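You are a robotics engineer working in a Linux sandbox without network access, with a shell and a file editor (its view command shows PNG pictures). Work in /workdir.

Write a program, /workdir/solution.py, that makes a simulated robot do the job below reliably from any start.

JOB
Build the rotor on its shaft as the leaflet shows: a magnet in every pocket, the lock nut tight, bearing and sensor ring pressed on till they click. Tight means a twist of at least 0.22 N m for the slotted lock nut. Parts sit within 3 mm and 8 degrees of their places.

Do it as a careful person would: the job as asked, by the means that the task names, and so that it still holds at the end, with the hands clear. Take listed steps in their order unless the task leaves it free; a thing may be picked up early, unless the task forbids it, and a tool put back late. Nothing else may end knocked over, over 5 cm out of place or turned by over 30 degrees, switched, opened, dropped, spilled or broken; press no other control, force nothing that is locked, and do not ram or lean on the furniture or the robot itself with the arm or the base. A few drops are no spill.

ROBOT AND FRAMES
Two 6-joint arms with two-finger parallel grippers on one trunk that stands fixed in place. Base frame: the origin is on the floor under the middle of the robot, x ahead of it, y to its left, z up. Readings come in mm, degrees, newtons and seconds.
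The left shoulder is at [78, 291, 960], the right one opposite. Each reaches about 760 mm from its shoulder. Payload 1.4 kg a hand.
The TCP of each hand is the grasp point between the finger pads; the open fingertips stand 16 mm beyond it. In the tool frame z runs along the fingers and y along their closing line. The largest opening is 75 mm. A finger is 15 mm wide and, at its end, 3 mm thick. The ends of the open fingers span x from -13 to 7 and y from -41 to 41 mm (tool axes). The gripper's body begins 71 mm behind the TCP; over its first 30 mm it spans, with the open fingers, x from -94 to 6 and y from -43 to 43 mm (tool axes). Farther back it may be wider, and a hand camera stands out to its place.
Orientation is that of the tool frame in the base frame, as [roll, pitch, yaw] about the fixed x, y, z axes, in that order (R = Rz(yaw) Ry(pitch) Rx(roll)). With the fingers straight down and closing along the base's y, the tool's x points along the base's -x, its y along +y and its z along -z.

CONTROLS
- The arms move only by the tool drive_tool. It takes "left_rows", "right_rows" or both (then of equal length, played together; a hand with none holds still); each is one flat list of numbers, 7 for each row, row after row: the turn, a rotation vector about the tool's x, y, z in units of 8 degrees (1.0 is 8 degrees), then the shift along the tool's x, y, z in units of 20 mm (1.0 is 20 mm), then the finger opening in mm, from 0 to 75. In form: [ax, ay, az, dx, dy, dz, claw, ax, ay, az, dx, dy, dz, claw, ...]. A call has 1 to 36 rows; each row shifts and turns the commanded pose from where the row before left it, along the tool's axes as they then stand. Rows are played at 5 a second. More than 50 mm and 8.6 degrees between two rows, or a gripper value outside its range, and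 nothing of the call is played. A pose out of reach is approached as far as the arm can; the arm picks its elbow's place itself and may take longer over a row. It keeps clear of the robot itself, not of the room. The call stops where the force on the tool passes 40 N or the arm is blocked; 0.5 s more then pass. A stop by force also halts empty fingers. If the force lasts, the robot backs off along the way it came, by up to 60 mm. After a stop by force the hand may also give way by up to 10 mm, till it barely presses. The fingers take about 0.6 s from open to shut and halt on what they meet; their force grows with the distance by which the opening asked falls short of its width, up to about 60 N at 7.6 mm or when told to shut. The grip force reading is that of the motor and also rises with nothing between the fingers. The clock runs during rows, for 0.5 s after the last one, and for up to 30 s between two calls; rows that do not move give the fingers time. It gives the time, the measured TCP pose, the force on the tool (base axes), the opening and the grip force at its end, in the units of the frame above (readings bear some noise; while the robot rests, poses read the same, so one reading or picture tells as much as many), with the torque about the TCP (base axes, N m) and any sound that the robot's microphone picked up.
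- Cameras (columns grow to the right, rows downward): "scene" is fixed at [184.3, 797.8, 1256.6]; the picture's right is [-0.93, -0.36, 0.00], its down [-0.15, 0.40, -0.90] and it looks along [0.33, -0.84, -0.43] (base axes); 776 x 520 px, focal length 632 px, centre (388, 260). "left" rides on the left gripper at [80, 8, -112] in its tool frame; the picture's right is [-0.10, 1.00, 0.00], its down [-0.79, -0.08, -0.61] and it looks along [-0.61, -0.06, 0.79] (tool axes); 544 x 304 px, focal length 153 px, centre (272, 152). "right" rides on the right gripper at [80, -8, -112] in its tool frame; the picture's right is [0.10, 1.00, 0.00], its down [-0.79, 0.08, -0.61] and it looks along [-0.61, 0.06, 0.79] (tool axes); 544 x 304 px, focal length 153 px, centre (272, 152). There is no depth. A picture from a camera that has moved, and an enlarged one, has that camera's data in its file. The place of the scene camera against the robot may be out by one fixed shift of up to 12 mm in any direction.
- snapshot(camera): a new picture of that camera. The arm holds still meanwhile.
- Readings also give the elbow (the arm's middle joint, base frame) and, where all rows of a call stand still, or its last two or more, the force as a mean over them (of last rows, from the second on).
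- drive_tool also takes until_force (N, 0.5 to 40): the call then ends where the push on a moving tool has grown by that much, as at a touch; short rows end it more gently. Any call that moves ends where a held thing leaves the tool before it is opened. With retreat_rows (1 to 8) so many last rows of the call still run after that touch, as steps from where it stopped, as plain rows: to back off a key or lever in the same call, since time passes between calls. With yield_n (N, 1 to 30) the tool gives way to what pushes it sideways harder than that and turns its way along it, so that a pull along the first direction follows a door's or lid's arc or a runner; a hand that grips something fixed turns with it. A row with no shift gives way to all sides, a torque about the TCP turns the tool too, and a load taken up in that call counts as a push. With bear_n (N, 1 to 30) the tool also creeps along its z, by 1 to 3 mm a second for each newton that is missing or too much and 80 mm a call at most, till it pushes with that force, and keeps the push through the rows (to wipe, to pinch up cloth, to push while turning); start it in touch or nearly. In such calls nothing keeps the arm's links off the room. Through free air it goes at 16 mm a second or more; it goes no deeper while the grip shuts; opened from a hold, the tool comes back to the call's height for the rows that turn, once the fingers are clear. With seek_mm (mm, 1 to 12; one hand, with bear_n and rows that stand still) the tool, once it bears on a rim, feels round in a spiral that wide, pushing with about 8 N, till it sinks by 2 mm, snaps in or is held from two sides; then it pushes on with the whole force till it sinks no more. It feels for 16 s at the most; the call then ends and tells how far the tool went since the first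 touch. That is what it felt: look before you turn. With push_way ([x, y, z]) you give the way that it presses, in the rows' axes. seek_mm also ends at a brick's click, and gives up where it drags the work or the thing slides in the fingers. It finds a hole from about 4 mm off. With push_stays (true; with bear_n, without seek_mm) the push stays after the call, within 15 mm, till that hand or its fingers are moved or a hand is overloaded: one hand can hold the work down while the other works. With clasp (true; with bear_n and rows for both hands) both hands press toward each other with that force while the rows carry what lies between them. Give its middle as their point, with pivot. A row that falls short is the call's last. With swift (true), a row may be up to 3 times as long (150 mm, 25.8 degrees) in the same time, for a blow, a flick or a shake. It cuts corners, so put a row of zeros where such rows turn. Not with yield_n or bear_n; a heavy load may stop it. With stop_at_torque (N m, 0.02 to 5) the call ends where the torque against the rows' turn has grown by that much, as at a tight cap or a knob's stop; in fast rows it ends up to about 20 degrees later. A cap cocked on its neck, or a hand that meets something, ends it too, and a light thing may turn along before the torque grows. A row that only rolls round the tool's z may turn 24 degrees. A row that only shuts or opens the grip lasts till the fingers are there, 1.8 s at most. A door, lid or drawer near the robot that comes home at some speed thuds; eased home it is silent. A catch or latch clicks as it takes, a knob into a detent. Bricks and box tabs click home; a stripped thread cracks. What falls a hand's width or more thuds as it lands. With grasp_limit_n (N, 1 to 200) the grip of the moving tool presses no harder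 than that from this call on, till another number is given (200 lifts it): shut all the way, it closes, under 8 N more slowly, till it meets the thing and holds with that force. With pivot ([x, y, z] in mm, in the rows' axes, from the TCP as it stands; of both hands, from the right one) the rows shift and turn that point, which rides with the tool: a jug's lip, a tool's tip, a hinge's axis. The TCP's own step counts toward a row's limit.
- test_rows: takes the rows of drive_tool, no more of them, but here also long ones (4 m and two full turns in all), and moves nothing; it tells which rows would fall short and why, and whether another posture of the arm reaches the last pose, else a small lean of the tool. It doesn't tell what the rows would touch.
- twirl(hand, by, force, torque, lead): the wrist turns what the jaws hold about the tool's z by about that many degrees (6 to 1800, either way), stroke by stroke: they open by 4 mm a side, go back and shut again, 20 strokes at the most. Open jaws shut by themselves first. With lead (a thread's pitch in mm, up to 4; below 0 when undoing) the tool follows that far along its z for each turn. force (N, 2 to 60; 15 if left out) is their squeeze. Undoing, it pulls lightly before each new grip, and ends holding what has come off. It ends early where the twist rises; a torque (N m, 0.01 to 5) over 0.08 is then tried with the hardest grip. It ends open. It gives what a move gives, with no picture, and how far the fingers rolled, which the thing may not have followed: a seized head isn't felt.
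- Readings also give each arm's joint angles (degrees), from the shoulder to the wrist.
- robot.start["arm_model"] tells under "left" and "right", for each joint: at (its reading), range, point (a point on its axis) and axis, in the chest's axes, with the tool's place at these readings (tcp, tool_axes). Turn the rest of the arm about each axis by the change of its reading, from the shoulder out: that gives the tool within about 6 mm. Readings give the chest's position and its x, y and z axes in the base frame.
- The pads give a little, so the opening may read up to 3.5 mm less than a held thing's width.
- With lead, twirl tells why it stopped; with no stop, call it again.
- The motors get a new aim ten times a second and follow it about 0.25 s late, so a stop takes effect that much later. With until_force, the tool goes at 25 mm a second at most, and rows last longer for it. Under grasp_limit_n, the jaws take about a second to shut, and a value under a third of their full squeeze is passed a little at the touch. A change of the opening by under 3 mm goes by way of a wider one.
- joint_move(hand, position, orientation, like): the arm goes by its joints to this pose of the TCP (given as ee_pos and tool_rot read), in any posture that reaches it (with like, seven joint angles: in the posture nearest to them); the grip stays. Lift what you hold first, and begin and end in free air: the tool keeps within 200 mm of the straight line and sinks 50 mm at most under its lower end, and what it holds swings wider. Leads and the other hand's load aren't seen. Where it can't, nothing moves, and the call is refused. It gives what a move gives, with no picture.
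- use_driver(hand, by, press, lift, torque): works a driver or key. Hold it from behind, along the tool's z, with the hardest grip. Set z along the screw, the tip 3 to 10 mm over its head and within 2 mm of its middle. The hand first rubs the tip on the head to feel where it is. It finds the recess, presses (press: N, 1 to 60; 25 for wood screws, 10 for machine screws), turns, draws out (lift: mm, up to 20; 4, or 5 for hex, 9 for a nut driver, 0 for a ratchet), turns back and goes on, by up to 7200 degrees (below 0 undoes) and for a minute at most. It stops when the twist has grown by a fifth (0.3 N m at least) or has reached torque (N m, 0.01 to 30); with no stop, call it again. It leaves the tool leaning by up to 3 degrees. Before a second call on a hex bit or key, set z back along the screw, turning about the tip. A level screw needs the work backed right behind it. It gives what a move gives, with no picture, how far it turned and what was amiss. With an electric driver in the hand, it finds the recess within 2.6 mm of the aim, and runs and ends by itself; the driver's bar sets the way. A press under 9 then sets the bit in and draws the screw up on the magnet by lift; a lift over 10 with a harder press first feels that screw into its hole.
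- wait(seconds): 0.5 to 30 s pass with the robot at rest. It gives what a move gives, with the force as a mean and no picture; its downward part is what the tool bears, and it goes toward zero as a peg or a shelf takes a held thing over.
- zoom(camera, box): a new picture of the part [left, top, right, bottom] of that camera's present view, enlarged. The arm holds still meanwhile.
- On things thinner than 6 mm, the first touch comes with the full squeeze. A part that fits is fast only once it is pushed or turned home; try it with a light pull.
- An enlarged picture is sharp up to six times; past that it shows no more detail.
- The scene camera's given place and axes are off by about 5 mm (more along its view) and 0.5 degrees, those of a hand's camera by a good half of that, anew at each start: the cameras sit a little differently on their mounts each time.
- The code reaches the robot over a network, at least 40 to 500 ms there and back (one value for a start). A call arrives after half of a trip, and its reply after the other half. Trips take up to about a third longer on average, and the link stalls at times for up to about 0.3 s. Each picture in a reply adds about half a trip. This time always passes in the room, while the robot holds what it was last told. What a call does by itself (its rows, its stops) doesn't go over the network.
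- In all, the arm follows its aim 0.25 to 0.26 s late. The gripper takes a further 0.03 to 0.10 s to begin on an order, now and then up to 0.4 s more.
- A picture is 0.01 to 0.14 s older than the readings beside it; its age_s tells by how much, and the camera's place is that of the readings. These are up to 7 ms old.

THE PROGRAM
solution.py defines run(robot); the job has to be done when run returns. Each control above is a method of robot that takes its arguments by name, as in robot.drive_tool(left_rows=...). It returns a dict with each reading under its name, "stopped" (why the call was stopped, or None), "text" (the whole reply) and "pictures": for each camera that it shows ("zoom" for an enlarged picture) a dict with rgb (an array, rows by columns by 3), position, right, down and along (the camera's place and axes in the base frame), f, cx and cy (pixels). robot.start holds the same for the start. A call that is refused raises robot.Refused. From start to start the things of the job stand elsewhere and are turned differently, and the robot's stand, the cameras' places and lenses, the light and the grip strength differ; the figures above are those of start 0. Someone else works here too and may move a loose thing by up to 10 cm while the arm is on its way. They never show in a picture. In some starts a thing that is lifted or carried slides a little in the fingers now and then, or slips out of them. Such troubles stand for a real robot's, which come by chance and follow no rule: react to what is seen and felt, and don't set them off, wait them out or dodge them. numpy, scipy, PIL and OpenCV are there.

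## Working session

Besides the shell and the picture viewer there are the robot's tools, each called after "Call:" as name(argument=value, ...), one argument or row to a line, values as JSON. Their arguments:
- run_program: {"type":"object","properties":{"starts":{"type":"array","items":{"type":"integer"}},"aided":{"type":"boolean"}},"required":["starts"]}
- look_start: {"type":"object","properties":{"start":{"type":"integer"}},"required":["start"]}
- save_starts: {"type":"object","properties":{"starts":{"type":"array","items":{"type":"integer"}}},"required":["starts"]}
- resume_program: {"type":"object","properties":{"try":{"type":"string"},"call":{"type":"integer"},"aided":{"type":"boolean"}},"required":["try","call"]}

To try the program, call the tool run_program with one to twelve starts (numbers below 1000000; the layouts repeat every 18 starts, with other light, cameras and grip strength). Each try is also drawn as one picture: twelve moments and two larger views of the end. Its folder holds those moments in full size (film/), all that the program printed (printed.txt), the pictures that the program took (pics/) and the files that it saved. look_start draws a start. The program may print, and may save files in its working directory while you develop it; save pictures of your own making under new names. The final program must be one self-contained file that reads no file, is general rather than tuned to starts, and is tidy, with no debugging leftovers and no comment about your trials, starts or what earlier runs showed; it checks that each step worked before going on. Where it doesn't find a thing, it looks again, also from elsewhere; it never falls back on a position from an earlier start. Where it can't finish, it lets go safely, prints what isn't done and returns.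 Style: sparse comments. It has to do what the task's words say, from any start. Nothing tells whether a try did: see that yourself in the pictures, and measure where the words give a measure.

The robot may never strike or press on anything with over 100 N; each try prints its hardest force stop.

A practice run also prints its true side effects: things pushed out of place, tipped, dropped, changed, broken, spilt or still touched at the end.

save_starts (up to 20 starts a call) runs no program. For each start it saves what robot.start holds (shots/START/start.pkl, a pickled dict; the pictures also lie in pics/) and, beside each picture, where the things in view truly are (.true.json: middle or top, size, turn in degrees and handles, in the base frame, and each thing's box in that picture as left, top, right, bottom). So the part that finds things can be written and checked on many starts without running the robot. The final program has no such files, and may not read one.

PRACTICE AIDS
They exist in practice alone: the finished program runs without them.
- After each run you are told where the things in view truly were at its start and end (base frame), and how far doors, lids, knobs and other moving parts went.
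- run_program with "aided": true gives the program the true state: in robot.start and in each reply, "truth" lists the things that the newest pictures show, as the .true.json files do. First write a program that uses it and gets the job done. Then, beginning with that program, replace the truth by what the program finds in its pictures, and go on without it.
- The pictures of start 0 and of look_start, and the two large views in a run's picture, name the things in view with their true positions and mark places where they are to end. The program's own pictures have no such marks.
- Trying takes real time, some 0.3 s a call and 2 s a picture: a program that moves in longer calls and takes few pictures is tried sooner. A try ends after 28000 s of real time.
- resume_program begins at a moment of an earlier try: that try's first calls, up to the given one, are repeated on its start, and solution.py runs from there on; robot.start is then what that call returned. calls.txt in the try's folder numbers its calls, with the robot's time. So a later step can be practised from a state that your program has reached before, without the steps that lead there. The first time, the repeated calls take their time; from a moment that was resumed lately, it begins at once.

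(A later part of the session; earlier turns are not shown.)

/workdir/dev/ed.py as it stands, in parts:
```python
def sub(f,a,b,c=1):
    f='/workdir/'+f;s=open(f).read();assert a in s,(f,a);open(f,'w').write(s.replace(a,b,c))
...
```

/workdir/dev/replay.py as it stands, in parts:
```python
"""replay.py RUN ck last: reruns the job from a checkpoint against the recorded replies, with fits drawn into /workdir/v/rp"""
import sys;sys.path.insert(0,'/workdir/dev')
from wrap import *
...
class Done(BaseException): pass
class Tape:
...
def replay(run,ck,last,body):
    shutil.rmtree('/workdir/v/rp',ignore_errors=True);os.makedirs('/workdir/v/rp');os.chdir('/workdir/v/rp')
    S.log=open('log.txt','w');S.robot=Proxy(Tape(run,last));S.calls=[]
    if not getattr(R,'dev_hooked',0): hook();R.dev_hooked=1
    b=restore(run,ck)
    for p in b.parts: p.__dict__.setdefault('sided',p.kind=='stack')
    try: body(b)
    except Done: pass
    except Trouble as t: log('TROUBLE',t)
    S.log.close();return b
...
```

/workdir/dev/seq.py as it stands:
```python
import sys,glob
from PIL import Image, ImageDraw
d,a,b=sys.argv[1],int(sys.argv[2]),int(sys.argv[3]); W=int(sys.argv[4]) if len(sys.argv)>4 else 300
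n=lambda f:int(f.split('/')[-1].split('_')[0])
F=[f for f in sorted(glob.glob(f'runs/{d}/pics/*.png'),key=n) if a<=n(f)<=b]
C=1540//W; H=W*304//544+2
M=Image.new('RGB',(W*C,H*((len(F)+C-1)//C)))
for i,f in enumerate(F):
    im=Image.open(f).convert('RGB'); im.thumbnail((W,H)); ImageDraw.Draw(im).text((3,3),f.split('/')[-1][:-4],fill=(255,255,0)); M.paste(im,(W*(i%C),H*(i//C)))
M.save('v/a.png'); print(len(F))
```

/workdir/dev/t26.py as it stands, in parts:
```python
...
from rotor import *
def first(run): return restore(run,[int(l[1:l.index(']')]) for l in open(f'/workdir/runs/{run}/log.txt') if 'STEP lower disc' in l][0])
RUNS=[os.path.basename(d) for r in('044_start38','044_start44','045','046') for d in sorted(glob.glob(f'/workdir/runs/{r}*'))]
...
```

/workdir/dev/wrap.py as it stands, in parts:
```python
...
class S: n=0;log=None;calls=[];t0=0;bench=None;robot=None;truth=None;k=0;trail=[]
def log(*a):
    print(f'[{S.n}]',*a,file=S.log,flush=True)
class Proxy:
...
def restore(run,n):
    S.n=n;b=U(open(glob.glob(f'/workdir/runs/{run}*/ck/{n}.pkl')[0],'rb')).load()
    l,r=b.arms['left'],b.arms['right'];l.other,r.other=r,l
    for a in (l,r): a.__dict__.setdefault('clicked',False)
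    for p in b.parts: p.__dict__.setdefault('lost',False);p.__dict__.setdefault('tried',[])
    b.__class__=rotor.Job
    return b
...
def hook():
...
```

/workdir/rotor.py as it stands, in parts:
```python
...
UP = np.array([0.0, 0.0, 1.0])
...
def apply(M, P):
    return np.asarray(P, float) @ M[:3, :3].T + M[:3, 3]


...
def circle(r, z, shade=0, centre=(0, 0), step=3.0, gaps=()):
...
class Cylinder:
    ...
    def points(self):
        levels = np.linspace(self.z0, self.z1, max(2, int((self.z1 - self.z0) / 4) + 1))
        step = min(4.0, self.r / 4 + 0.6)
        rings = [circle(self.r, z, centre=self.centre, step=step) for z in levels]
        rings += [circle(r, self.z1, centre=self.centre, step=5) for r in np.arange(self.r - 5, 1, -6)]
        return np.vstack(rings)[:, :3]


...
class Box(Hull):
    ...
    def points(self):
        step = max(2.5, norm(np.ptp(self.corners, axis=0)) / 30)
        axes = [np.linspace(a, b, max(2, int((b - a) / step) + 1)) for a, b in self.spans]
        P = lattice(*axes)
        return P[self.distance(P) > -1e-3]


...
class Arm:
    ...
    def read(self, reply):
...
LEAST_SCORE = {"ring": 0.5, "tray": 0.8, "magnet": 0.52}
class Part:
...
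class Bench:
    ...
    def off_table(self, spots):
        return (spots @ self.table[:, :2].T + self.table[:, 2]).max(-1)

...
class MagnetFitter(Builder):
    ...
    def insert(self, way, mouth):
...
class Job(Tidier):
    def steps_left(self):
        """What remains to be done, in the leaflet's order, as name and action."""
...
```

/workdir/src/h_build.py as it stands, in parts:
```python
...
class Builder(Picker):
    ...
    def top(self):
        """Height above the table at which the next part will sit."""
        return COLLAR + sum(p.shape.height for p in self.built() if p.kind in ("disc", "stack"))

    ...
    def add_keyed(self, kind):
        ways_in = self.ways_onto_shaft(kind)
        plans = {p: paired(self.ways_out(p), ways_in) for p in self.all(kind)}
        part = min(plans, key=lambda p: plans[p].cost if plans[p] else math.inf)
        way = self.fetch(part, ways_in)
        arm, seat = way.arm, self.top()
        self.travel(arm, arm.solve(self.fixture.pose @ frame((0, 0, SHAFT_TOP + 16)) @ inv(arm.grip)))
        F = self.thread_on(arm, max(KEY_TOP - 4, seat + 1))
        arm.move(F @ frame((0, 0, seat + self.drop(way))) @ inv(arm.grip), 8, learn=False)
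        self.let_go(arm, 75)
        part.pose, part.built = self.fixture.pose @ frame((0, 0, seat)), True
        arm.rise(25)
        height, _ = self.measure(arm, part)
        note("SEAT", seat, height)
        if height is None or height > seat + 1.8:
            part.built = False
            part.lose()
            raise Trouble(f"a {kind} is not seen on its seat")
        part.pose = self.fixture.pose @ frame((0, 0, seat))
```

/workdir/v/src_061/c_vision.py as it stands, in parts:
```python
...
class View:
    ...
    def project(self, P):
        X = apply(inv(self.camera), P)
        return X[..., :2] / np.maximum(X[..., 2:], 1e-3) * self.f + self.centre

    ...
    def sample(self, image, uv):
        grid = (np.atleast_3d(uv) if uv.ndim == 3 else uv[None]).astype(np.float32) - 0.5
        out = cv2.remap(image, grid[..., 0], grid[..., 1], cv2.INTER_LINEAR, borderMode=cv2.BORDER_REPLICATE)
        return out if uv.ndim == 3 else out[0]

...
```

View /workdir/v/a.png

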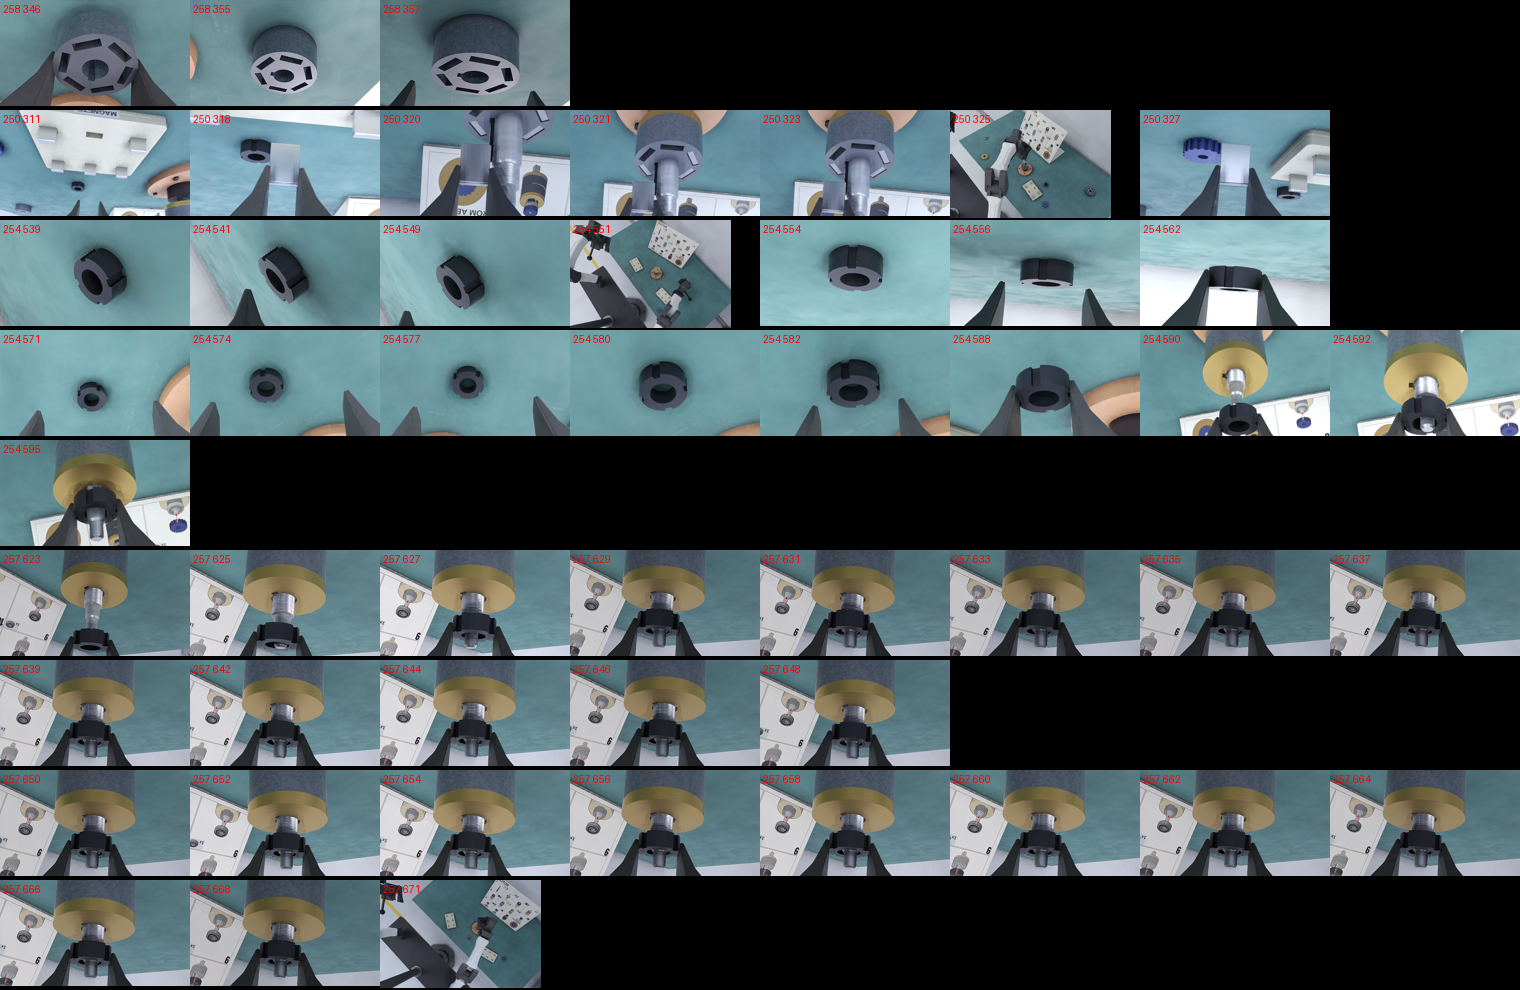

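```bash
cd /workdir; python3 dev/seq.py 063_start258 305 378 300
```

```text
23
```

View /workdir/v/a.png

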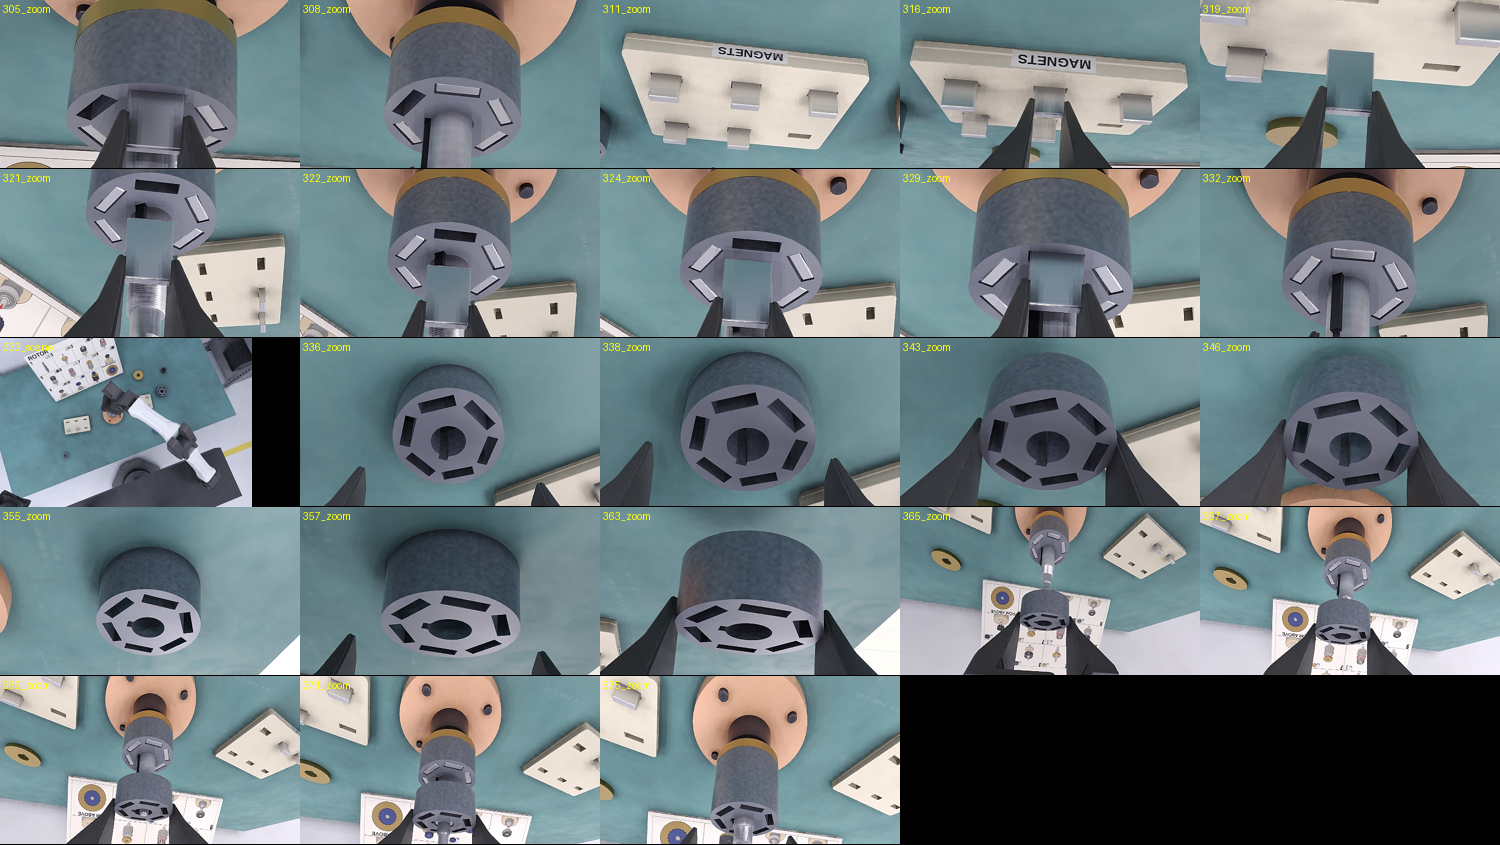

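Call:
run_program(
  starts=[259,260,261,262,263,264],
)

```text
start 259: the program ran to its end; ended at 1556 s after 703 calls; force stops 0; side effects: none; picture: runs/064_start259/film.png
truly, at the start (base frame, mm): balance disc middle [622.0, 77.0, 744.0], turned 114.0 degrees; lamination stack middle [420.0, -60.0, 753.0], turned 3.0 degrees; magnet blank middle [487.0, 174.0, 756.0], turned -15.0 degrees; magnet blank middle [474.0, 128.0, 756.0], turned -15.0 degrees; magnet blank middle [462.0, 82.0, 756.0], turned -15.0 degrees; magnet blank middle [533.0, 162.0, 756.0], turned -15.0 degrees; magnet blank middle [521.0, 115.0, 756.0], turned -15.0 degrees; magnet blank middle [508.0, 69.0, 756.0], turned -15.0 degrees; lamination stack middle [614.0, -259.0, 753.0], turned 155.0 degrees; magnet blank middle [382.0, -218.0, 756.0], turned -30.0 degrees; magnet blank middle [359.0, -260.0, 756.0], turned -30.0 degrees; magnet blank middle [335.0, -302.0, 756.0], turned -30.0 degrees; magnet blank middle [424.0, -242.0, 756.0], turned -30.0 degrees; magnet blank middle [400.0, -284.0, 756.0], turned -30.0 degrees; magnet blank middle [377.0, -326.0, 756.0], turned -30.0 degrees; balance disc middle [368.0, -418.0, 744.0], turned 124.0 degrees
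truly, at the end (base frame, mm): balance disc middle [530.0, -50.0, 855.0], turned -90.0 degrees; lamination stack middle [530.0, -50.0, 812.0], turned -91.0 degrees; magnet blank middle [541.0, -32.0, 813.0], turned 58.0 degrees; magnet blank middle [540.0, -69.0, 839.0], turned -61.0 degrees; magnet blank middle [519.0, -31.0, 839.0], turned -61.0 degrees; magnet blank middle [509.0, -49.0, 813.0], turned -2.0 degrees; magnet blank middle [520.0, -31.0, 813.0], turned -61.0 degrees; lamination stack middle [530.0, -50.0, 838.0], turned -91.0 degrees; balance disc middle [530.0, -50.0, 795.0], turned -91.0 degrees; slotted lock nut middle [530.0, -50.0, 864.0], turned -48.0 degrees; rotor bearing middle [530.0, -50.0, 877.0], turned 127.0 degrees; sensor ring middle [530.0, -50.0, 889.0], turned -155.0 degrees; magnet holder middle [379.0, -274.0, 746.0], turned -119.0 degrees; rotor shaft middle [530.0, -50.0, 824.0], turned -91.0 degrees; magnet holder middle [497.0, 120.0, 746.0], turned -104.0 degrees
Trying again: a stack is not where it was
The lock nut is tight at 0.88 N m.
The bearing has clicked home.
The ring has clicked home.
The rotor is built.

start 260: the program ran to its end; ended at 1478 s after 761 calls; force stops 0; side effects: none; picture: runs/064_start260/film.png
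truly, at the start (base frame, mm): balance disc middle [622.0, 121.0, 744.0], turned -147.0 degrees; lamination stack middle [294.0, -123.0, 753.0], turned 156.0 degrees; magnet blank middle [351.0, 215.0, 756.0], turned 6.0 degrees; magnet blank middle [356.0, 167.0, 756.0], turned 6.0 degrees; magnet blank middle [361.0, 119.0, 756.0], turned 6.0 degrees; magnet blank middle [399.0, 220.0, 756.0], turned 6.0 degrees; magnet blank middle [404.0, 172.0, 756.0], turned 6.0 degrees; magnet blank middle [409.0, 124.0, 756.0], turned 6.0 degrees; lamination stack middle [384.0, 18.0, 753.0], turned -105.0 degrees; magnet blank middle [382.0, -199.0, 756.0], turned 15.0 degrees; magnet blank middle [395.0, -246.0, 756.0], turned 15.0 degrees; magnet blank middle [407.0, -292.0, 756.0], turned 15.0 degrees; magnet blank middle [428.0, -186.0, 756.0], turned 15.0 degrees; magnet blank middle [441.0, -233.0, 756.0], turned 15.0 degrees; magnet blank middle [454.0, -279.0, 756.0], turned 15.0 degrees; balance disc middle [463.0, -458.0, 744.0], turned -33.0 degrees
truly, at the end (base frame, mm): balance disc middle [480.0, 0.0, 795.0], turned -91.0 degrees; lamination stack middle [480.0, 0.0, 838.0], turned -90.0 degrees; magnet blank middle [502.0, -1.0, 813.0], turned -1.0 degrees; magnet blank middle [469.0, 19.0, 839.0], turned -60.0 degrees; magnet blank middle [490.0, -18.0, 839.0], turned -60.0 degrees; magnet blank middle [470.0, 19.0, 813.0], turned -61.0 degrees; magnet blank middle [502.0, 0.0, 839.0], turned 0.0 degrees; magnet blank middle [490.0, -19.0, 813.0], turned -61.0 degrees; lamination stack middle [480.0, 0.0, 812.0], turned -91.0 degrees; balance disc middle [480.0, 0.0, 855.0], turned -90.0 degrees; slotted lock nut middle [480.0, 0.0, 864.0], turned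 -98.0 degrees; rotor bearing middle [480.0, 0.0, 877.0], turned -143.0 degrees; sensor ring middle [480.0, 0.0, 889.0], turned 178.0 degrees; magnet holder middle [380.0, 171.0, 746.0], turned -84.0 degrees; rotor shaft middle [480.0, 0.0, 824.0], turned -91.0 degrees; magnet holder middle [417.0, -238.0, 746.0], turned -75.0 degrees
Trying again: a stack is not where it was
Trying again: a disc slipped out of the right hand
Trying again: a nut slipped out of the right hand
The lock nut is tight at 0.76 N m.
The bearing has clicked home.
The ring has clicked home.
The rotor is built.

start 261: the program ran to its end; ended at 2168 s after 964 calls; force stops 0; side effects: none; picture: runs/064_start261/film.png
truly, at the start (base frame, mm): balance disc middle [552.0, 304.0, 744.0], turned 51.0 degrees; lamination stack middle [365.0, -14.0, 753.0], turned 68.0 degrees; magnet blank middle [391.0, 214.0, 756.0], turned 8.0 degrees; magnet blank middle [398.0, 167.0, 756.0], turned 8.0 degrees; magnet blank middle [405.0, 119.0, 756.0], turned 8.0 degrees; magnet blank middle [439.0, 221.0, 756.0], turned 8.0 degrees; magnet blank middle [446.0, 173.0, 756.0], turned 8.0 degrees; magnet blank middle [452.0, 126.0, 756.0], turned 8.0 degrees; lamination stack middle [579.0, 54.0, 753.0], turned -74.0 degrees; magnet blank middle [400.0, -131.0, 756.0], turned 3.0 degrees; magnet blank middle [402.0, -179.0, 756.0], turned 3.0 degrees; magnet blank middle [405.0, -227.0, 756.0], turned 3.0 degrees; magnet blank middle [448.0, -129.0, 756.0], turned 3.0 degrees; magnet blank middle [450.0, -177.0, 756.0], turned 3.0 degrees; magnet blank middle [453.0, -225.0, 756.0], turned 3.0 degrees; balance disc middle [534.0, -140.0, 744.0], turned 71.0 degrees
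truly, at the end (base frame, mm): balance disc middle [480.0, 50.0, 795.0], turned -91.0 degrees; lamination stack middle [480.0, 50.0, 838.0], turned -91.0 degrees; magnet blank middle [470.0, 69.0, 839.0], turned -61.0 degrees; magnet blank middle [491.0, 32.0, 839.0], turned -61.0 degrees; magnet blank middle [469.0, 32.0, 839.0], turned 59.0 degrees; lamination stack middle [480.0, 50.0, 812.0], turned -91.0 degrees; magnet blank middle [502.0, 50.0, 839.0], turned -1.0 degrees; magnet blank middle [459.0, 51.0, 839.0], turned -1.0 degrees; balance disc middle [605.0, 283.0, 744.0], turned -163.0 degrees; slotted lock nut middle [480.0, 50.0, 864.0], turned 113.0 degrees; rotor bearing middle [480.0, 50.0, 877.0], turned -10.0 degrees; sensor ring middle [480.0, 50.0, 889.0], turned -28.0 degrees; magnet holder middle [427.0, -178.0, 746.0], turned -88.0 degrees; rotor shaft middle [480.0, 50.0, 824.0], turned -91.0 degrees; magnet holder middle [421.0, 170.0, 746.0], turned -82.0 degrees
Trying again: a stack is not where it was
Trying again: a disc slipped out of the left hand
The lock nut is tight at 0.99 N m.
Trying again: a bearing slipped out of the left hand
The bearing has clicked home.
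The ring has clicked home.
The rotor is built.

start 262: the program ran to its end; ended at 1471 s after 693 calls; force stops 0; side effects: none; picture: runs/064_start262/film.png
truly, at the start (base frame, mm): balance disc middle [472.0, 287.0, 744.0], turned -76.0 degrees; lamination stack middle [562.0, 216.0, 753.0], turned 18.0 degrees; magnet blank middle [435.0, 134.0, 756.0], turned -14.0 degrees; magnet blank middle [423.0, 87.0, 756.0], turned -14.0 degrees; magnet blank middle [411.0, 41.0, 756.0], turned -14.0 degrees; magnet blank middle [482.0, 122.0, 756.0], turned -14.0 degrees; magnet blank middle [470.0, 75.0, 756.0], turned -14.0 degrees; magnet blank middle [458.0, 29.0, 756.0], turned -14.0 degrees; lamination stack middle [629.0, -313.0, 753.0], turned 39.0 degrees; magnet blank middle [457.0, -276.0, 756.0], turned 18.0 degrees; magnet blank middle [472.0, -321.0, 756.0], turned 18.0 degrees; magnet blank middle [487.0, -367.0, 756.0], turned 18.0 degrees; magnet blank middle [503.0, -261.0, 756.0], turned 18.0 degrees; magnet blank middle [518.0, -307.0, 756.0], turned 18.0 degrees; magnet blank middle [533.0, -352.0, 756.0], turned 18.0 degrees; balance disc middle [696.0, -442.0, 744.0], turned -166.0 degrees
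truly, at the end (base frame, mm): balance disc middle [530.0, -50.0, 795.0], turned -89.0 degrees; lamination stack middle [530.0, -50.0, 812.0], turned -92.0 degrees; magnet blank middle [540.0, -69.0, 839.0], turned -61.0 degrees; lamination stack middle [530.0, -50.0, 838.0], turned -91.0 degrees; balance disc middle [530.0, -50.0, 855.0], turned -88.0 degrees; slotted lock nut middle [530.0, -50.0, 864.0], turned -50.0 degrees; rotor bearing middle [530.0, -50.0, 877.0], turned 10.0 degrees; sensor ring middle [530.0, -50.0, 889.0], turned 146.0 degrees; rotor shaft middle [530.0, -50.0, 824.0], turned -90.0 degrees; magnet holder middle [494.0, -313.0, 746.0], turned -72.0 degrees; magnet holder middle [446.0, 82.0, 746.0], turned -104.0 degrees
The lock nut is tight at 0.68 N m.
The bearing has clicked home.
The ring has clicked home.
The rotor is built.

start 263: the program ran to its end; ended at 1528 s after 670 calls; force stops 0; side effects: none; picture: runs/064_start263/film.png
truly, at the start (base frame, mm): balance disc middle [393.0, 431.0, 744.0], turned 40.0 degrees; lamination stack middle [385.0, 83.0, 753.0], turned -45.0 degrees; magnet blank middle [407.0, 270.0, 756.0], turned -32.0 degrees; magnet blank middle [382.0, 229.0, 756.0], turned -32.0 degrees; magnet blank middle [473.0, 285.0, 756.0], turned -32.0 degrees; magnet blank middle [448.0, 244.0, 756.0], turned -32.0 degrees; magnet blank middle [423.0, 204.0, 756.0], turned -32.0 degrees; lamination stack middle [518.0, -38.0, 753.0], turned -32.0 degrees; magnet blank middle [372.0, -71.0, 756.0], turned -4.0 degrees; magnet blank middle [369.0, -118.0, 756.0], turned -4.0 degrees; magnet blank middle [366.0, -166.0, 756.0], turned -4.0 degrees; magnet blank middle [420.0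, -74.0, 756.0], turned -4.0 degrees; magnet blank middle [417.0, -122.0, 756.0], turned -4.0 degrees; magnet blank middle [413.0, -170.0, 756.0], turned -4.0 degrees; balance disc middle [499.0, -308.0, 744.0], turned 35.0 degrees; slotted lock nut middle [281.0, -111.0, 745.0], turned -5.0 degrees
truly, at the end (base frame, mm): balance disc middle [480.0, 100.0, 795.0], turned -90.0 degrees; lamination stack middle [480.0, 100.0, 812.0], turned -91.0 degrees; magnet blank middle [502.0, 100.0, 813.0], turned -1.0 degrees; magnet blank middle [491.0, 81.0, 813.0], turned -61.0 degrees; magnet blank middle [502.0, 100.0, 839.0], turned 0.0 degrees; magnet blank middle [491.0, 82.0, 839.0], turned -60.0 degrees; magnet blank middle [458.0, 101.0, 813.0], turned -1.0 degrees; magnet blank middle [470.0, 119.0, 813.0], turned -61.0 degrees; lamination stack middle [480.0, 100.0, 838.0], turned -90.0 degrees; balance disc middle [480.0, 100.0, 855.0], turned -90.0 degrees; slotted lock nut middle [480.0, 100.0, 864.0], turned 28.0 degrees; rotor bearing middle [480.0, 100.0, 877.0], turned -49.0 degrees; sensor ring middle [480.0, 100.0, 889.0], turned -128.0 degrees; magnet holder middle [391.0, -120.0, 746.0], turned -94.0 degrees; rotor shaft middle [480.0, 100.0, 824.0], turned -91.0 degrees; magnet holder middle [427.0, 256.0, 746.0], turned -121.0 degrees
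The lock nut is tight at 0.81 N m.
The bearing has clicked home.
The ring has clicked home.
The rotor is built.

start 264: the program ran to its end; ended at 1728 s after 843 calls; force stops 0; side effects: none; picture: runs/064_start264/film.png
truly, at the start (base frame, mm): balance disc middle [474.0, 54.0, 744.0], turned 91.0 degrees; lamination stack middle [698.0, 353.0, 753.0], turned -28.0 degrees; magnet blank middle [488.0, 365.0, 756.0], turned -4.0 degrees; magnet blank middle [485.0, 318.0, 756.0], turned -4.0 degrees; magnet blank middle [481.0, 270.0, 756.0], turned -4.0 degrees; magnet blank middle [536.0, 362.0, 756.0], turned -4.0 degrees; magnet blank middle [533.0, 314.0, 756.0], turned -4.0 degrees; magnet blank middle [529.0, 266.0, 756.0], turned -4.0 degrees; lamination stack middle [590.0, 185.0, 753.0], turned 59.0 degrees; magnet blank middle [498.0, -18.0, 756.0], turned -17.0 degrees; magnet blank middle [484.0, -64.0, 756.0], turned -17.0 degrees; magnet blank middle [470.0, -109.0, 756.0], turned -17.0 degrees; magnet blank middle [544.0, -32.0, 756.0], turned -17.0 degrees; magnet blank middle [530.0, -78.0, 756.0], turned -17.0 degrees; magnet blank middle [516.0, -124.0, 756.0], turned -17.0 degrees; balance disc middle [690.0, -263.0, 744.0], turned -5.0 degrees
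truly, at the end (base frame, mm): balance disc middle [580.0, 100.0, 795.0], turned -90.0 degrees; lamination stack middle [580.0, 100.0, 812.0], turned -90.0 degrees; magnet blank middle [569.0, 81.0, 839.0], turned -120.0 degrees; magnet blank middle [591.0, 119.0, 839.0], turned -120.0 degrees; magnet blank middle [569.0, 119.0, 839.0], turned -60.0 degrees; magnet blank middle [569.0, 81.0, 813.0], turned -120.0 degrees; magnet blank middle [602.0, 100.0, 813.0], turned 0.0 degrees; magnet blank middle [601.0, 100.0, 839.0], turned 0.0 degrees; lamination stack middle [580.0, 100.0, 838.0], turned -90.0 degrees; balance disc middle [580.0, 100.0, 855.0], turned -92.0 degrees; slotted lock nut middle [580.0, 100.0, 864.0], turned 150.0 degrees; rotor bearing middle [580.0, 100.0, 877.0], turned 132.0 degrees; sensor ring middle [580.0, 100.0, 889.0], turned -84.0 degrees; rotor shaft middle [580.0, 100.0, 824.0], turned -91.0 degrees; magnet holder middle [506.0, 316.0, 746.0], turned -94.0 degrees; magnet holder middle [506.0, -68.0, 746.0], turned -106.0 degrees
Trying again: the left hand is far off its aim
The lock nut is tight at 0.74 N m.
The bearing has clicked home.
The ring has clicked home.
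The rotor is built.
```

```bash
cd /workdir; ls runs/064_start261/pics | grep scene.png | sort -n | tr '\n' ' '; sed -n '/^class Tidier/,$p' src/k_fallen.py | sed -n '1,400p' | grep -n "def " ; sed -n '/def on_rotor/,/^$/p;/def tidy/,/^$/p' src/k_fallen.py; python3 dev/seq.py 064_start261 540 700 190
```

```text
000_scene.png 006_scene.png 093_scene.png 094_scene.png 118_scene.png 184_scene.png 219_scene.png 585_scene.png 835_scene.png 897_scene.png 3:    def station(self, arm, target, floor, turn):
16:    def views_of(self, arm, target, radius, sides):
37:    def guess_magnet(self, magnet, views, spot, span):
42:        def rated(M, sigma, bonus=0.0):
47:        def rested(M):
68:    def guess_round(self, part, views, spot, span):
81:        def likeliest(starts, views_used):
96:    def examine(self, arm, part, spot, least):
113:    def note_found(self, part, pose):
127:    def leads(self, part):
129:        def by_distance(spots):
145:    def find_tray(self, tray):
157:    def find(self, part, least):
175:    def holds(self, part, pose, cloud, standing_only=False):
202:    def resting_places(self, arm, spots, base):
215:    def put_aside(self, arm):
227:    def fingertips(self, p, cloud):
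238:    def pushes(self, part, shift, fingertips, cloud):
252:    def plan_shove(self, part):
271:    def shove(self, part):
284:    def set_right(self, part):
301:    def clear_early(self):
316:    def free_hands(self):
325:    def tidy(self):
    def tidy(self):
        """After a trouble: frees the hands, finds what is lost, and sets right what has fallen over."""
        self.free_hands()
        for part in list(self.parts):
            if part.lost and not (self.find(part, 0.43) or self.find(part, 0.35)):
                raise Hopeless(f"a {part.kind} was not found again")
            part.lost = False
        for part in self.parts * 4:
            if not part.built and part.kind != "tray" and (part.askew or part.finds and not self.ways_out(part)):
                self.set_right(part)

40
```

View /workdir/v/a.png

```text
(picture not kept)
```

```bash
cd /workdir; sed -n '125,345p' src/k_fallen.py
```

```text
def stands(grip, leeway=0.0):
    return abs(grip[1, 2]) < 0.5 and STANCES[0] - leeway < stance_of(grip) < STANCES[1] + leeway


def bases(part, grip):
    """Frames, in the held part's axes, on which it can rest."""
    middle, across = UP * part.shape.height / 2, np.cross(grip[1, :3], UP)
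    axes = np.eye(3) if part.kind == "magnet" else np.array([UP, across / norm(across)])
    for up in np.vstack([axes, -axes]):
        yield frame(middle + up * ((part.shape.cloud() - middle) @ up).min(), Rotation.align_vectors([up], [UP])[0].as_matrix())


class Tidier(Finisher):

    def station(self, arm, target, floor, turn):
        """Whether this hand, turned so far from straight out, can see the target, and its joint angles for that."""
        cloud, eye, heading = self.obstacles(), self.lens[arm.side], bearing_from(arm.side, target) + turn
        P, blind = target + lattice((-4, 4), (-4, 4), (0, 4)), None
        for back, lean, height in STATIONS:
            M = frame([*target[:2], floor + height] - rot_z(heading)[:, 0] * back, leaning(heading, lean))
            if margin(arm.solve(M)) > 3 and self.clearance(M, 75, cloud) > 14:
                eye.camera = M @ arm.mount
                if eye.blocked(P, self.blockers() + [(HandShape(75), M)], 0).mean() < 0.3:
                    return True, arm.solve(M)
                blind = arm.solve(M) if blind is None else blind
        return False, blind

    def views_of(self, arm, target, radius, sides):
        """Pictures of a place from several sides, made to agree about a tray that lies there."""
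        spot, views = target[:2], []
        floor = min(self.floor(spot), TABLE + self.top())
        trays = [t for t in self.all("tray") if not t.lost and norm(t.spot - spot) < 110]
        stations = [(arm, *self.station(arm, target, floor, turn)) for turn in sides]
        if sum(clear for _, clear, _ in stations) < 3 and norm(spot - self.fixture.spot) < 120:
            others = [(arm.other, *self.station(arm.other, target, floor, turn)) for turn in range(-50, 51, 25)]
            stations += [station for station in others if station[1]]
        for hand, _, q in stations:
            if q is not None:
                self.travel(hand, q, 75)
                views.append(self.look(hand.side, padded(np.array([[*spot, TABLE + 10], [*spot, floor + 15]]), radius)))
        for view, tray in itertools.product(views, trays[:1]):
            seen = self.sight_tray(view, tray, 12)
            if seen is not None and view is views[0]:
                self.move_tray(tray, seen)
            elif seen is not None:
                view.camera = tray.pose @ inv(seen) @ view.camera
        return views

    def guess_magnet(self, magnet, views, spot, span):
        """The likeliest pose of a loose magnet near the spot, after its score."""
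        near = [p for p in self.standing() if norm(p.spot - spot) < 190]
        blockers, maps = [(p.shape, p.pose) for p in near], [strangeness(view, near, self.leaflet) for view in views]

        def rated(M, sigma, bonus=0.0):
            score, _, M = agreement(views, magnet.shape, M, sigma, blockers, 200)
            vain = sum(norm(apply(M, MAGNET_MIDDLE) - earlier) < 5 for earlier in magnet.finds)
            return score * gleam(views, maps, M, blockers) + bonus - 0.05 * vain, M

        def rested(M):
            k = np.argmax(abs(M[2, :3]))
            middle, R = apply(M, MAGNET_MIDDLE), rot(np.degrees(np.cross(M[:3, k], UP * np.sign(M[2, k])))) @ M[:3, :3]
            return frame(self.ground(middle + 3 * UP) + UP * MAGNET_SIZE[k] / 2, R) @ frame(-MAGNET_MIDDLE)

        slots = [tray.pose @ slot for tray in near if tray.kind == "tray" for slot in TRAY_SLOTS]
        slots = [M for M in slots if all(norm(p.spot - M[:2, 3]) > 5 for p in near if p.kind == "magnet")]
        options = [(rated(M, [0.6, 0.6, 0.5, 3, 4, 2], 0.1)[0], M) for M in slots]
        top = int(self.top()) if norm(spot - self.fixture.spot) < 80 else 12
        across = range(-span, span + 1, 3)
        grid = lattice(across, across, [*range(2, 33, 3), *range(top - 1, top + 16, 3)]) + [*spot, TABLE]
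        grid = grid[self.off_table(grid[:, :2]) < -3]
        for centre in strange_places(views, maps, grid, blockers) if len(grid) else ():
            if any(score > SURE for score, _ in options):
                break
            loose = [rated(M, [3, 3, 3, 10, 10, 10]) for M in magnet_guesses(views, maps, centre)]
            lying = [rested(M) for _, M in sorted(loose, key=lambda o: -o[0])[:8]]
            loose += [rated(M, spread(M, 3, 0.7, 0.3, 10), 0.08) for M in lying]
            options += [(score, M) for score, M in loose if supported(apply(M, magnet.shape.cloud()), near)]
        return max(options, key=lambda o: o[0], default=(0, None))

    def guess_round(self, part, views, spot, span):
        """The likeliest pose of a round part near the spot, after its score: upright, on its side, upside down or aslant."""
        shape, blockers = part.shape, self.blockers()
        ends = [np.eye(4)] + [turned_over(shape.height)] * (part.kind == "stack")
        on_side = frame(UP * shape.radius, rot_y(90)) @ frame(-UP * shape.height / 2)
        rests = [(end, shape.symmetry) for end in ends] + [(on_side, 360)]
        starts = [(upright(*spot, z) @ rest, span, [inv(rest) @ turn @ rest for turn in turns(period or 8, 8)])
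                  for z in {TABLE, min(self.floor(spot), TABLE + 26)} for rest, period in rests]
        if norm(spot - self.fixture.spot) < 45:
            heights = np.arange(self.top(), SHAFT_TOP + 2, 5)
            starts += [(self.fixture.pose @ frame(UP * z), 4, turns(shape.symmetry, 8)) for z in heights]
        least = 0.5 * len(shape.fixed)

        def likeliest(starts, views_used):
            fits = [locate(view, shape, M, spread(M, reach, 3, 1, 8), reach, variants, blockers, 5)
                    for view in views_used for M, reach, variants in starts]
            return max((agreement(views, shape, f.pose, spread(f.pose, 5, 4, 1, 4), blockers, least) for f in fits),
                       key=lambda o: o[1])

        _, _, M = likeliest(starts, views[::2])
        score, evidence, M = likeliest([(M @ end, 4, turns(shape.symmetry, 8)) for end in ends], views)
        for view in views:
            tipped = locate(view, shape, M, [6, 6, 6, 6, 6, 8], 12, TIPS, blockers, 6)
            other = agreement(views, shape, tipped.pose, [5, 5, 5, 5, 5, 5], blockers, least)
            if other[0] > score + 0.08 and other[1] > evidence:
                score, evidence, M = other
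        return (score + 0.55 - LEAST_SCORE.get(part.kind, 0.62)) * (self.off_table(Part(part.kind, M).spot) < 0), M

    def examine(self, arm, part, spot, least):
        """Looks for a lost part near the spot. A doubtful find counts only if closer views from other sides repeat it."""
        guess, size = (self.guess_magnet, 10) if part.kind == "magnet" else (self.guess_round, part.shape.radius)
        before, earlier, target = np.eye(4), 0, np.r_[spot, self.floor(spot) + 6]
        for span, sides in ((54, (-50, 0, 50)), (21, (-75, -25, 25, 75)), (21, (-60, 0, 60))):
            views = self.views_of(arm, target, 0.8 * span + size, sides)
            score, M = guess(part, views, target[:2], span) if views else (0, None)
            note("GUESS" if not earlier else "AGAIN", part.kind, score, M is not None and (Part(part.kind, M).middle, M[2, :3]))
            if score < least - 0.06:
                return False
            shift = part.shape.solids[0].distance(apply(inv(before) @ M, part.shape.cloud())).max()
            if score > SURE or shift < 3.5 and score + earlier > 2 * least:
                self.note_found(part, part.turned_up(M))
                return True
            before, earlier, target = M, score, Part(part.kind, M).middle
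        return False

    def note_found(self, part, pose):
        part.pose = pose if tilt_of(pose) > 5 else levelled(pose, pose[2, 3])
        sunk = (self.ground(part.middle + 3 * UP, part) - part.foot)[2]
        if part.kind == "magnet" and 0 < sunk < 3.5:
            part.pose = raised(part.pose, sunk)
        part.finds.append(part.middle)
        note("FOUND", part.kind, part.middle, pose[2, :3])
        for tray in self.all("tray"):
            if part.kind == "magnet" and (abs(apply(inv(tray.pose), part.middle)[:2]) < [52, 80]).all():
                part.tray, part.slot = tray, inv(tray.pose) @ part.pose
        at = inv(self.fixture.pose) @ part.pose
        if part.kind in ("disc", "stack") and norm(at[:2, 3]) < 5 and at[2, 3] < self.top() + 1.5 and not part.askew:
            part.pose, part.built = self.fixture.pose @ frame(UP * self.top()), True

    def leads(self, part):
        """Spots at which to look for a lost part, the likeliest first."""
        def by_distance(spots):
            return sorted(spots, key=lambda spot: norm(spot - part.spot))

        yield part.spot
        size, votes = 8 if part.kind == "magnet" else part.shape.radius, []
        for k, camera in enumerate(self.viewpoints()):
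            if k == 0:
                for arm in self.arms.values():
                    self.park(arm)
            votes.append(self.strays(camera))
            stray = (np.min(votes, 0) < 0) & (np.sum(votes, 0) < 0) & (self.off_table(GRID) < -4)
            yield from by_distance(peaks(annulus_mean(stray.astype(np.float32), 0, size), 0.4, 45))
            if k == 2:
                places = [apply(t.pose, [0, y, 0])[:2] for t in self.all("tray") for y in (-35, 35)]
                yield from by_distance(places + [self.fixture.spot + rot_z(a)[:2, 0] * 45 for a in range(0, 360, 90)])

    def find_tray(self, tray):
        magnets = [m for m in self.parts if m.tray is tray]
        self.parts = [p for p in self.parts if p not in magnets]
        try:
            pose = next((M for camera in self.viewpoints() for M in self.search(camera, "tray", self.look(camera))), None)
        finally:
            self.parts += magnets
        if pose is not None:
            turn = wrap(yaw_of(pose) - yaw_of(tray.pose), 180)
            self.move_tray(tray, upright(*pose[:2, 3], TABLE, yaw_of(tray.pose) + turn))
        return pose is not None

    def find(self, part, least):
        if part.kind == "tray":
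            return self.find_tray(part)
        if part.kind == "magnet" and norm(part.spot - self.fixture.spot) < 45 and self.all("stack", True):
            stack, arm = self.top_stack(), min(self.arms.values(), key=self.parked)
            for k in stack.empty:
                if self.filled(arm, stack, k):
                    self.note_filled(part, stack, k)
                    return True
        examined = []
        for spot in self.leads(part):
            if all(norm(spot - other) > 15 for other in examined):
                examined.append(spot)
                arms = sorted(self.arms.values(), key=lambda arm: norm(spot - SHOULDER[arm.side][:2]))
                if any(self.examine(arm, part, spot, least) for arm in arms[:2 if norm(spot - self.fixture.spot) < 60 else 1]):
                    return True
        return False

    def holds(self, part, pose, cloud, standing_only=False):
        """Ways to take a part in any attitude with a level closing line, each with the part's pose foot first."""
        shape, usual = part.shape, GRIPS[part.kind]
        middle, lowest = apply(pose, UP * shape.height / 2), apply(pose, shape.cloud())[:, 2].min()
        if part.kind == "magnet":
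            axes = [(pose[:3, k], MAGNET_SIZE[k]) for k in range(3) if abs(pose[2, k]) < 0.6]
        else:
            axes = [(rot_z(a)[:, 0], usual.width) for a in range(0, 180, 15)] + [(np.cross(UP, pose[:3, 2]), usual.width)]
            axes = [(axis, width) for axis, width in axes if abs(axis @ pose[:3, 2]) < 0.1 * norm(axis)]
        for (axis, width), sign, lean in itertools.product(axes, (1, -1), range(10, 61, 5)):
            heading = math.degrees(math.atan2(-sign * axis[0], sign * axis[1]))
            R = leaning(heading, lean)
            M = part.turned_up(pose, -R[:, 2])
            at_once = stands(R.T @ M[:3, :3])
            if not at_once and (standing_only or part.kind != "magnet" and lean < 45):
                continue
            corner = apply(M, UP * (usual.height + 3)) if at_once and part.kind == "magnet" else middle
            x, y, z = (np.r_[corner[:2], max(corner[2] - 3.5, lowest - 0.3)] - M[:3, 3]) @ rot_z(heading)
            grip = usual._replace(width=width, opening=min(75, width + 14), height=z, setback=-x, aside=y)
            for arm in self.arms.values():
                way = Way(0, arm, lean, grip, heading)
                cost = self.strain(arm, hand_at(M, way), heading, HOVER)
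                if cost < math.inf:
                    cost += self.crowding(raised(hand_at(M, way), 1.5), grip.opening, cloud, -0.5)
                    cost += max(0.0, -30 - stance_of(R.T @ M[:3, :3])) / 5 if at_once else 20 - lean / 10
                    yield way._replace(cost=cost + 40 * axis[2] ** 2 + repeats(way, part.tried)), M

    def resting_places(self, arm, spots, base):
        """Where the held part can be put down on this base (None for its foot), as cost, place and base."""
        cloud = self.obstacles()
        for spot, heading in itertools.product(spots, range(0, 360, 15)):
            place = upright(*spot, TABLE, heading)
            M = place @ inv(headed(arm.grip if base is None else arm.grip @ base))
            cost = self.strain(arm, M, heading, 35)
```

```bash
cd /workdir; cp -r src v/src_063; grep -n "SURE =\|LEAST_SCORE =" src/*.py; sed -n '/    def sample/,/^$/p' src/c_vision.py; python3 - <<'E'
import sys; sys.path.insert(0,'dev')
from ed import sub
sub('src/k_fallen.py','''class Tidier(Finisher):
''','''def brassiness(views, P):
    """By how much red outweighs blue at these points."""
    red, green, blue = np.median(np.vstack([view.sample(view.rgb, view.project(P)) for view in views]), 0)
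    return (red - blue) / (red + green + blue + 1e-6)


class Tidier(Finisher):
''')
sub('src/k_fallen.py','''    def guess_round(self, part, views, spot, span):
''','''    def is_rotor(self, part, M, views):
        """Whether a fit shows only what is built already: it lies inside that, or is a disc on the shaft with no brass."""
        height = part.shape.height
        middle = apply(inv(self.fixture.pose) @ M, UP * height / 2)
        if norm(middle[:2]) > 20:
            return False
        if middle[2] < self.top() + height / 2 - 2.5:
            return True
        return part.kind == "disc" and brassiness(views, apply(M, circle(22, height)[:, :3])) < 0.08

    def guess_round(self, part, views, spot, span):
''')
sub('src/k_fallen.py','''                       key=lambda o: o[1])

        _, _, M''','''                       key=lambda o: (not self.is_rotor(part, o[2], views), o[1]))

        _, _, M''')
sub('src/k_fallen.py','''        return (score + 0.55 - LEAST_SCORE.get(part.kind, 0.62)) * (self.off_table(Part(part.kind, M).spot) < 0), M
''','''        possible = self.off_table(Part(part.kind, M).spot) < 0 and not self.is_rotor(part, M, views)
        return (score + 0.55 - LEAST_SCORE.get(part.kind, 0.62)) * possible, M
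''')
sub('src/h_build.py','if height is None or height > seat + 1.8:','if height is None or not -3 < height - seat < 1.8:')
E
sh dev/build.sh
grep -h "SEAT [0-9.]* [0-9]" runs/05[3-9]*/log.txt | awk '{print $4-$3}' | sort -g | sed -n '1,3p;$p' | tr '\n' ' '
cat > dev/brass.py <<'E'
import sys;sys.path.insert(0,'/workdir/dev')
from replay import *
import re
see=R.Builder.see_shaft
def see2(self,arm,part=None):
    F,view=see(self,arm,part)
    if part is not None and part.kind in('disc','stack'):
        M=F@inv(self.fixture.pose)@part.pose
        print(run[-3:],part.kind,'%.3f'%brassiness([view],apply(M,circle(22,part.shape.height)[:,:3])),end='; ',flush=True); raise Done()
    return F,view
R.Builder.see_shaft=see2
S.log=open(os.devnull,'w'); os.makedirs('/tmp/rpb',exist_ok=True); os.chdir('/tmp/rpb')
for run in sys.argv[1:]:
    for ck in re.findall(r'\[(\d+)\] STEP upper (?:disc|stack)',open(f'/workdir/runs/{run}/log.txt').read()):
        S.robot=Proxy(Tape(run,2000));S.calls=[]
        if not getattr(R,'dev_hooked',0): hook();R.dev_hooked=1
        b=restore(run,int(ck))
        try: b.steps_left()[0][1]()
        except Done: pass
        except Exception as t: print('..',repr(t)[:60])
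E
(timeout 100 python3 dev/brass.py $(cd runs; ls -d 059*) > v/b1.txt 2>&1 & timeout 100 python3 dev/brass.py $(cd runs; ls -d 058*) > v/b2.txt 2>&1 &) ; grep -H "STEP upper disc\|STEP lock nut" runs/059_start21[1-4]/log.txt | cut -c1-70
```

```text
src/f_job.py:4:LEAST_SCORE = {"ring": 0.5, "tray": 0.8, "magnet": 0.52}
src/k_fallen.py:11:SURE = 0.68
    def sample(self, image, uv):
        grid = (np.atleast_3d(uv) if uv.ndim == 3 else uv[None]).astype(np.float32) - 0.5
        out = cv2.remap(image, grid[..., 0], grid[..., 1], cv2.INTER_LINEAR, borderMode=cv2.BORDER_REPLICATE)
        return out if uv.ndim == 3 else out[0]

-0.761444 -0.636077 -0.63501 0.551828 runs/059_start211/log.txt:[439] STEP upper disc | real 808 sim 742
runs/059_start211/log.txt:[460] STEP lock nut | real 838 sim 777
runs/059_start212/log.txt:[459] STEP upper disc | real 869 sim 884
runs/059_start212/log.txt:[525] STEP upper disc | real 988 sim 1044
runs/059_start212/log.txt:[555] STEP lock nut | real 1043 sim 1110
runs/059_start213/log.txt:[462] STEP upper disc | real 1016 sim 1010
runs/059_start213/log.txt:[483] STEP lock nut | real 1070 sim 1066
runs/059_start214/log.txt:[493] STEP upper disc | real 969 sim 917
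runs/059_start214/log.txt:[516] STEP lock nut | real 1013 sim 961
```

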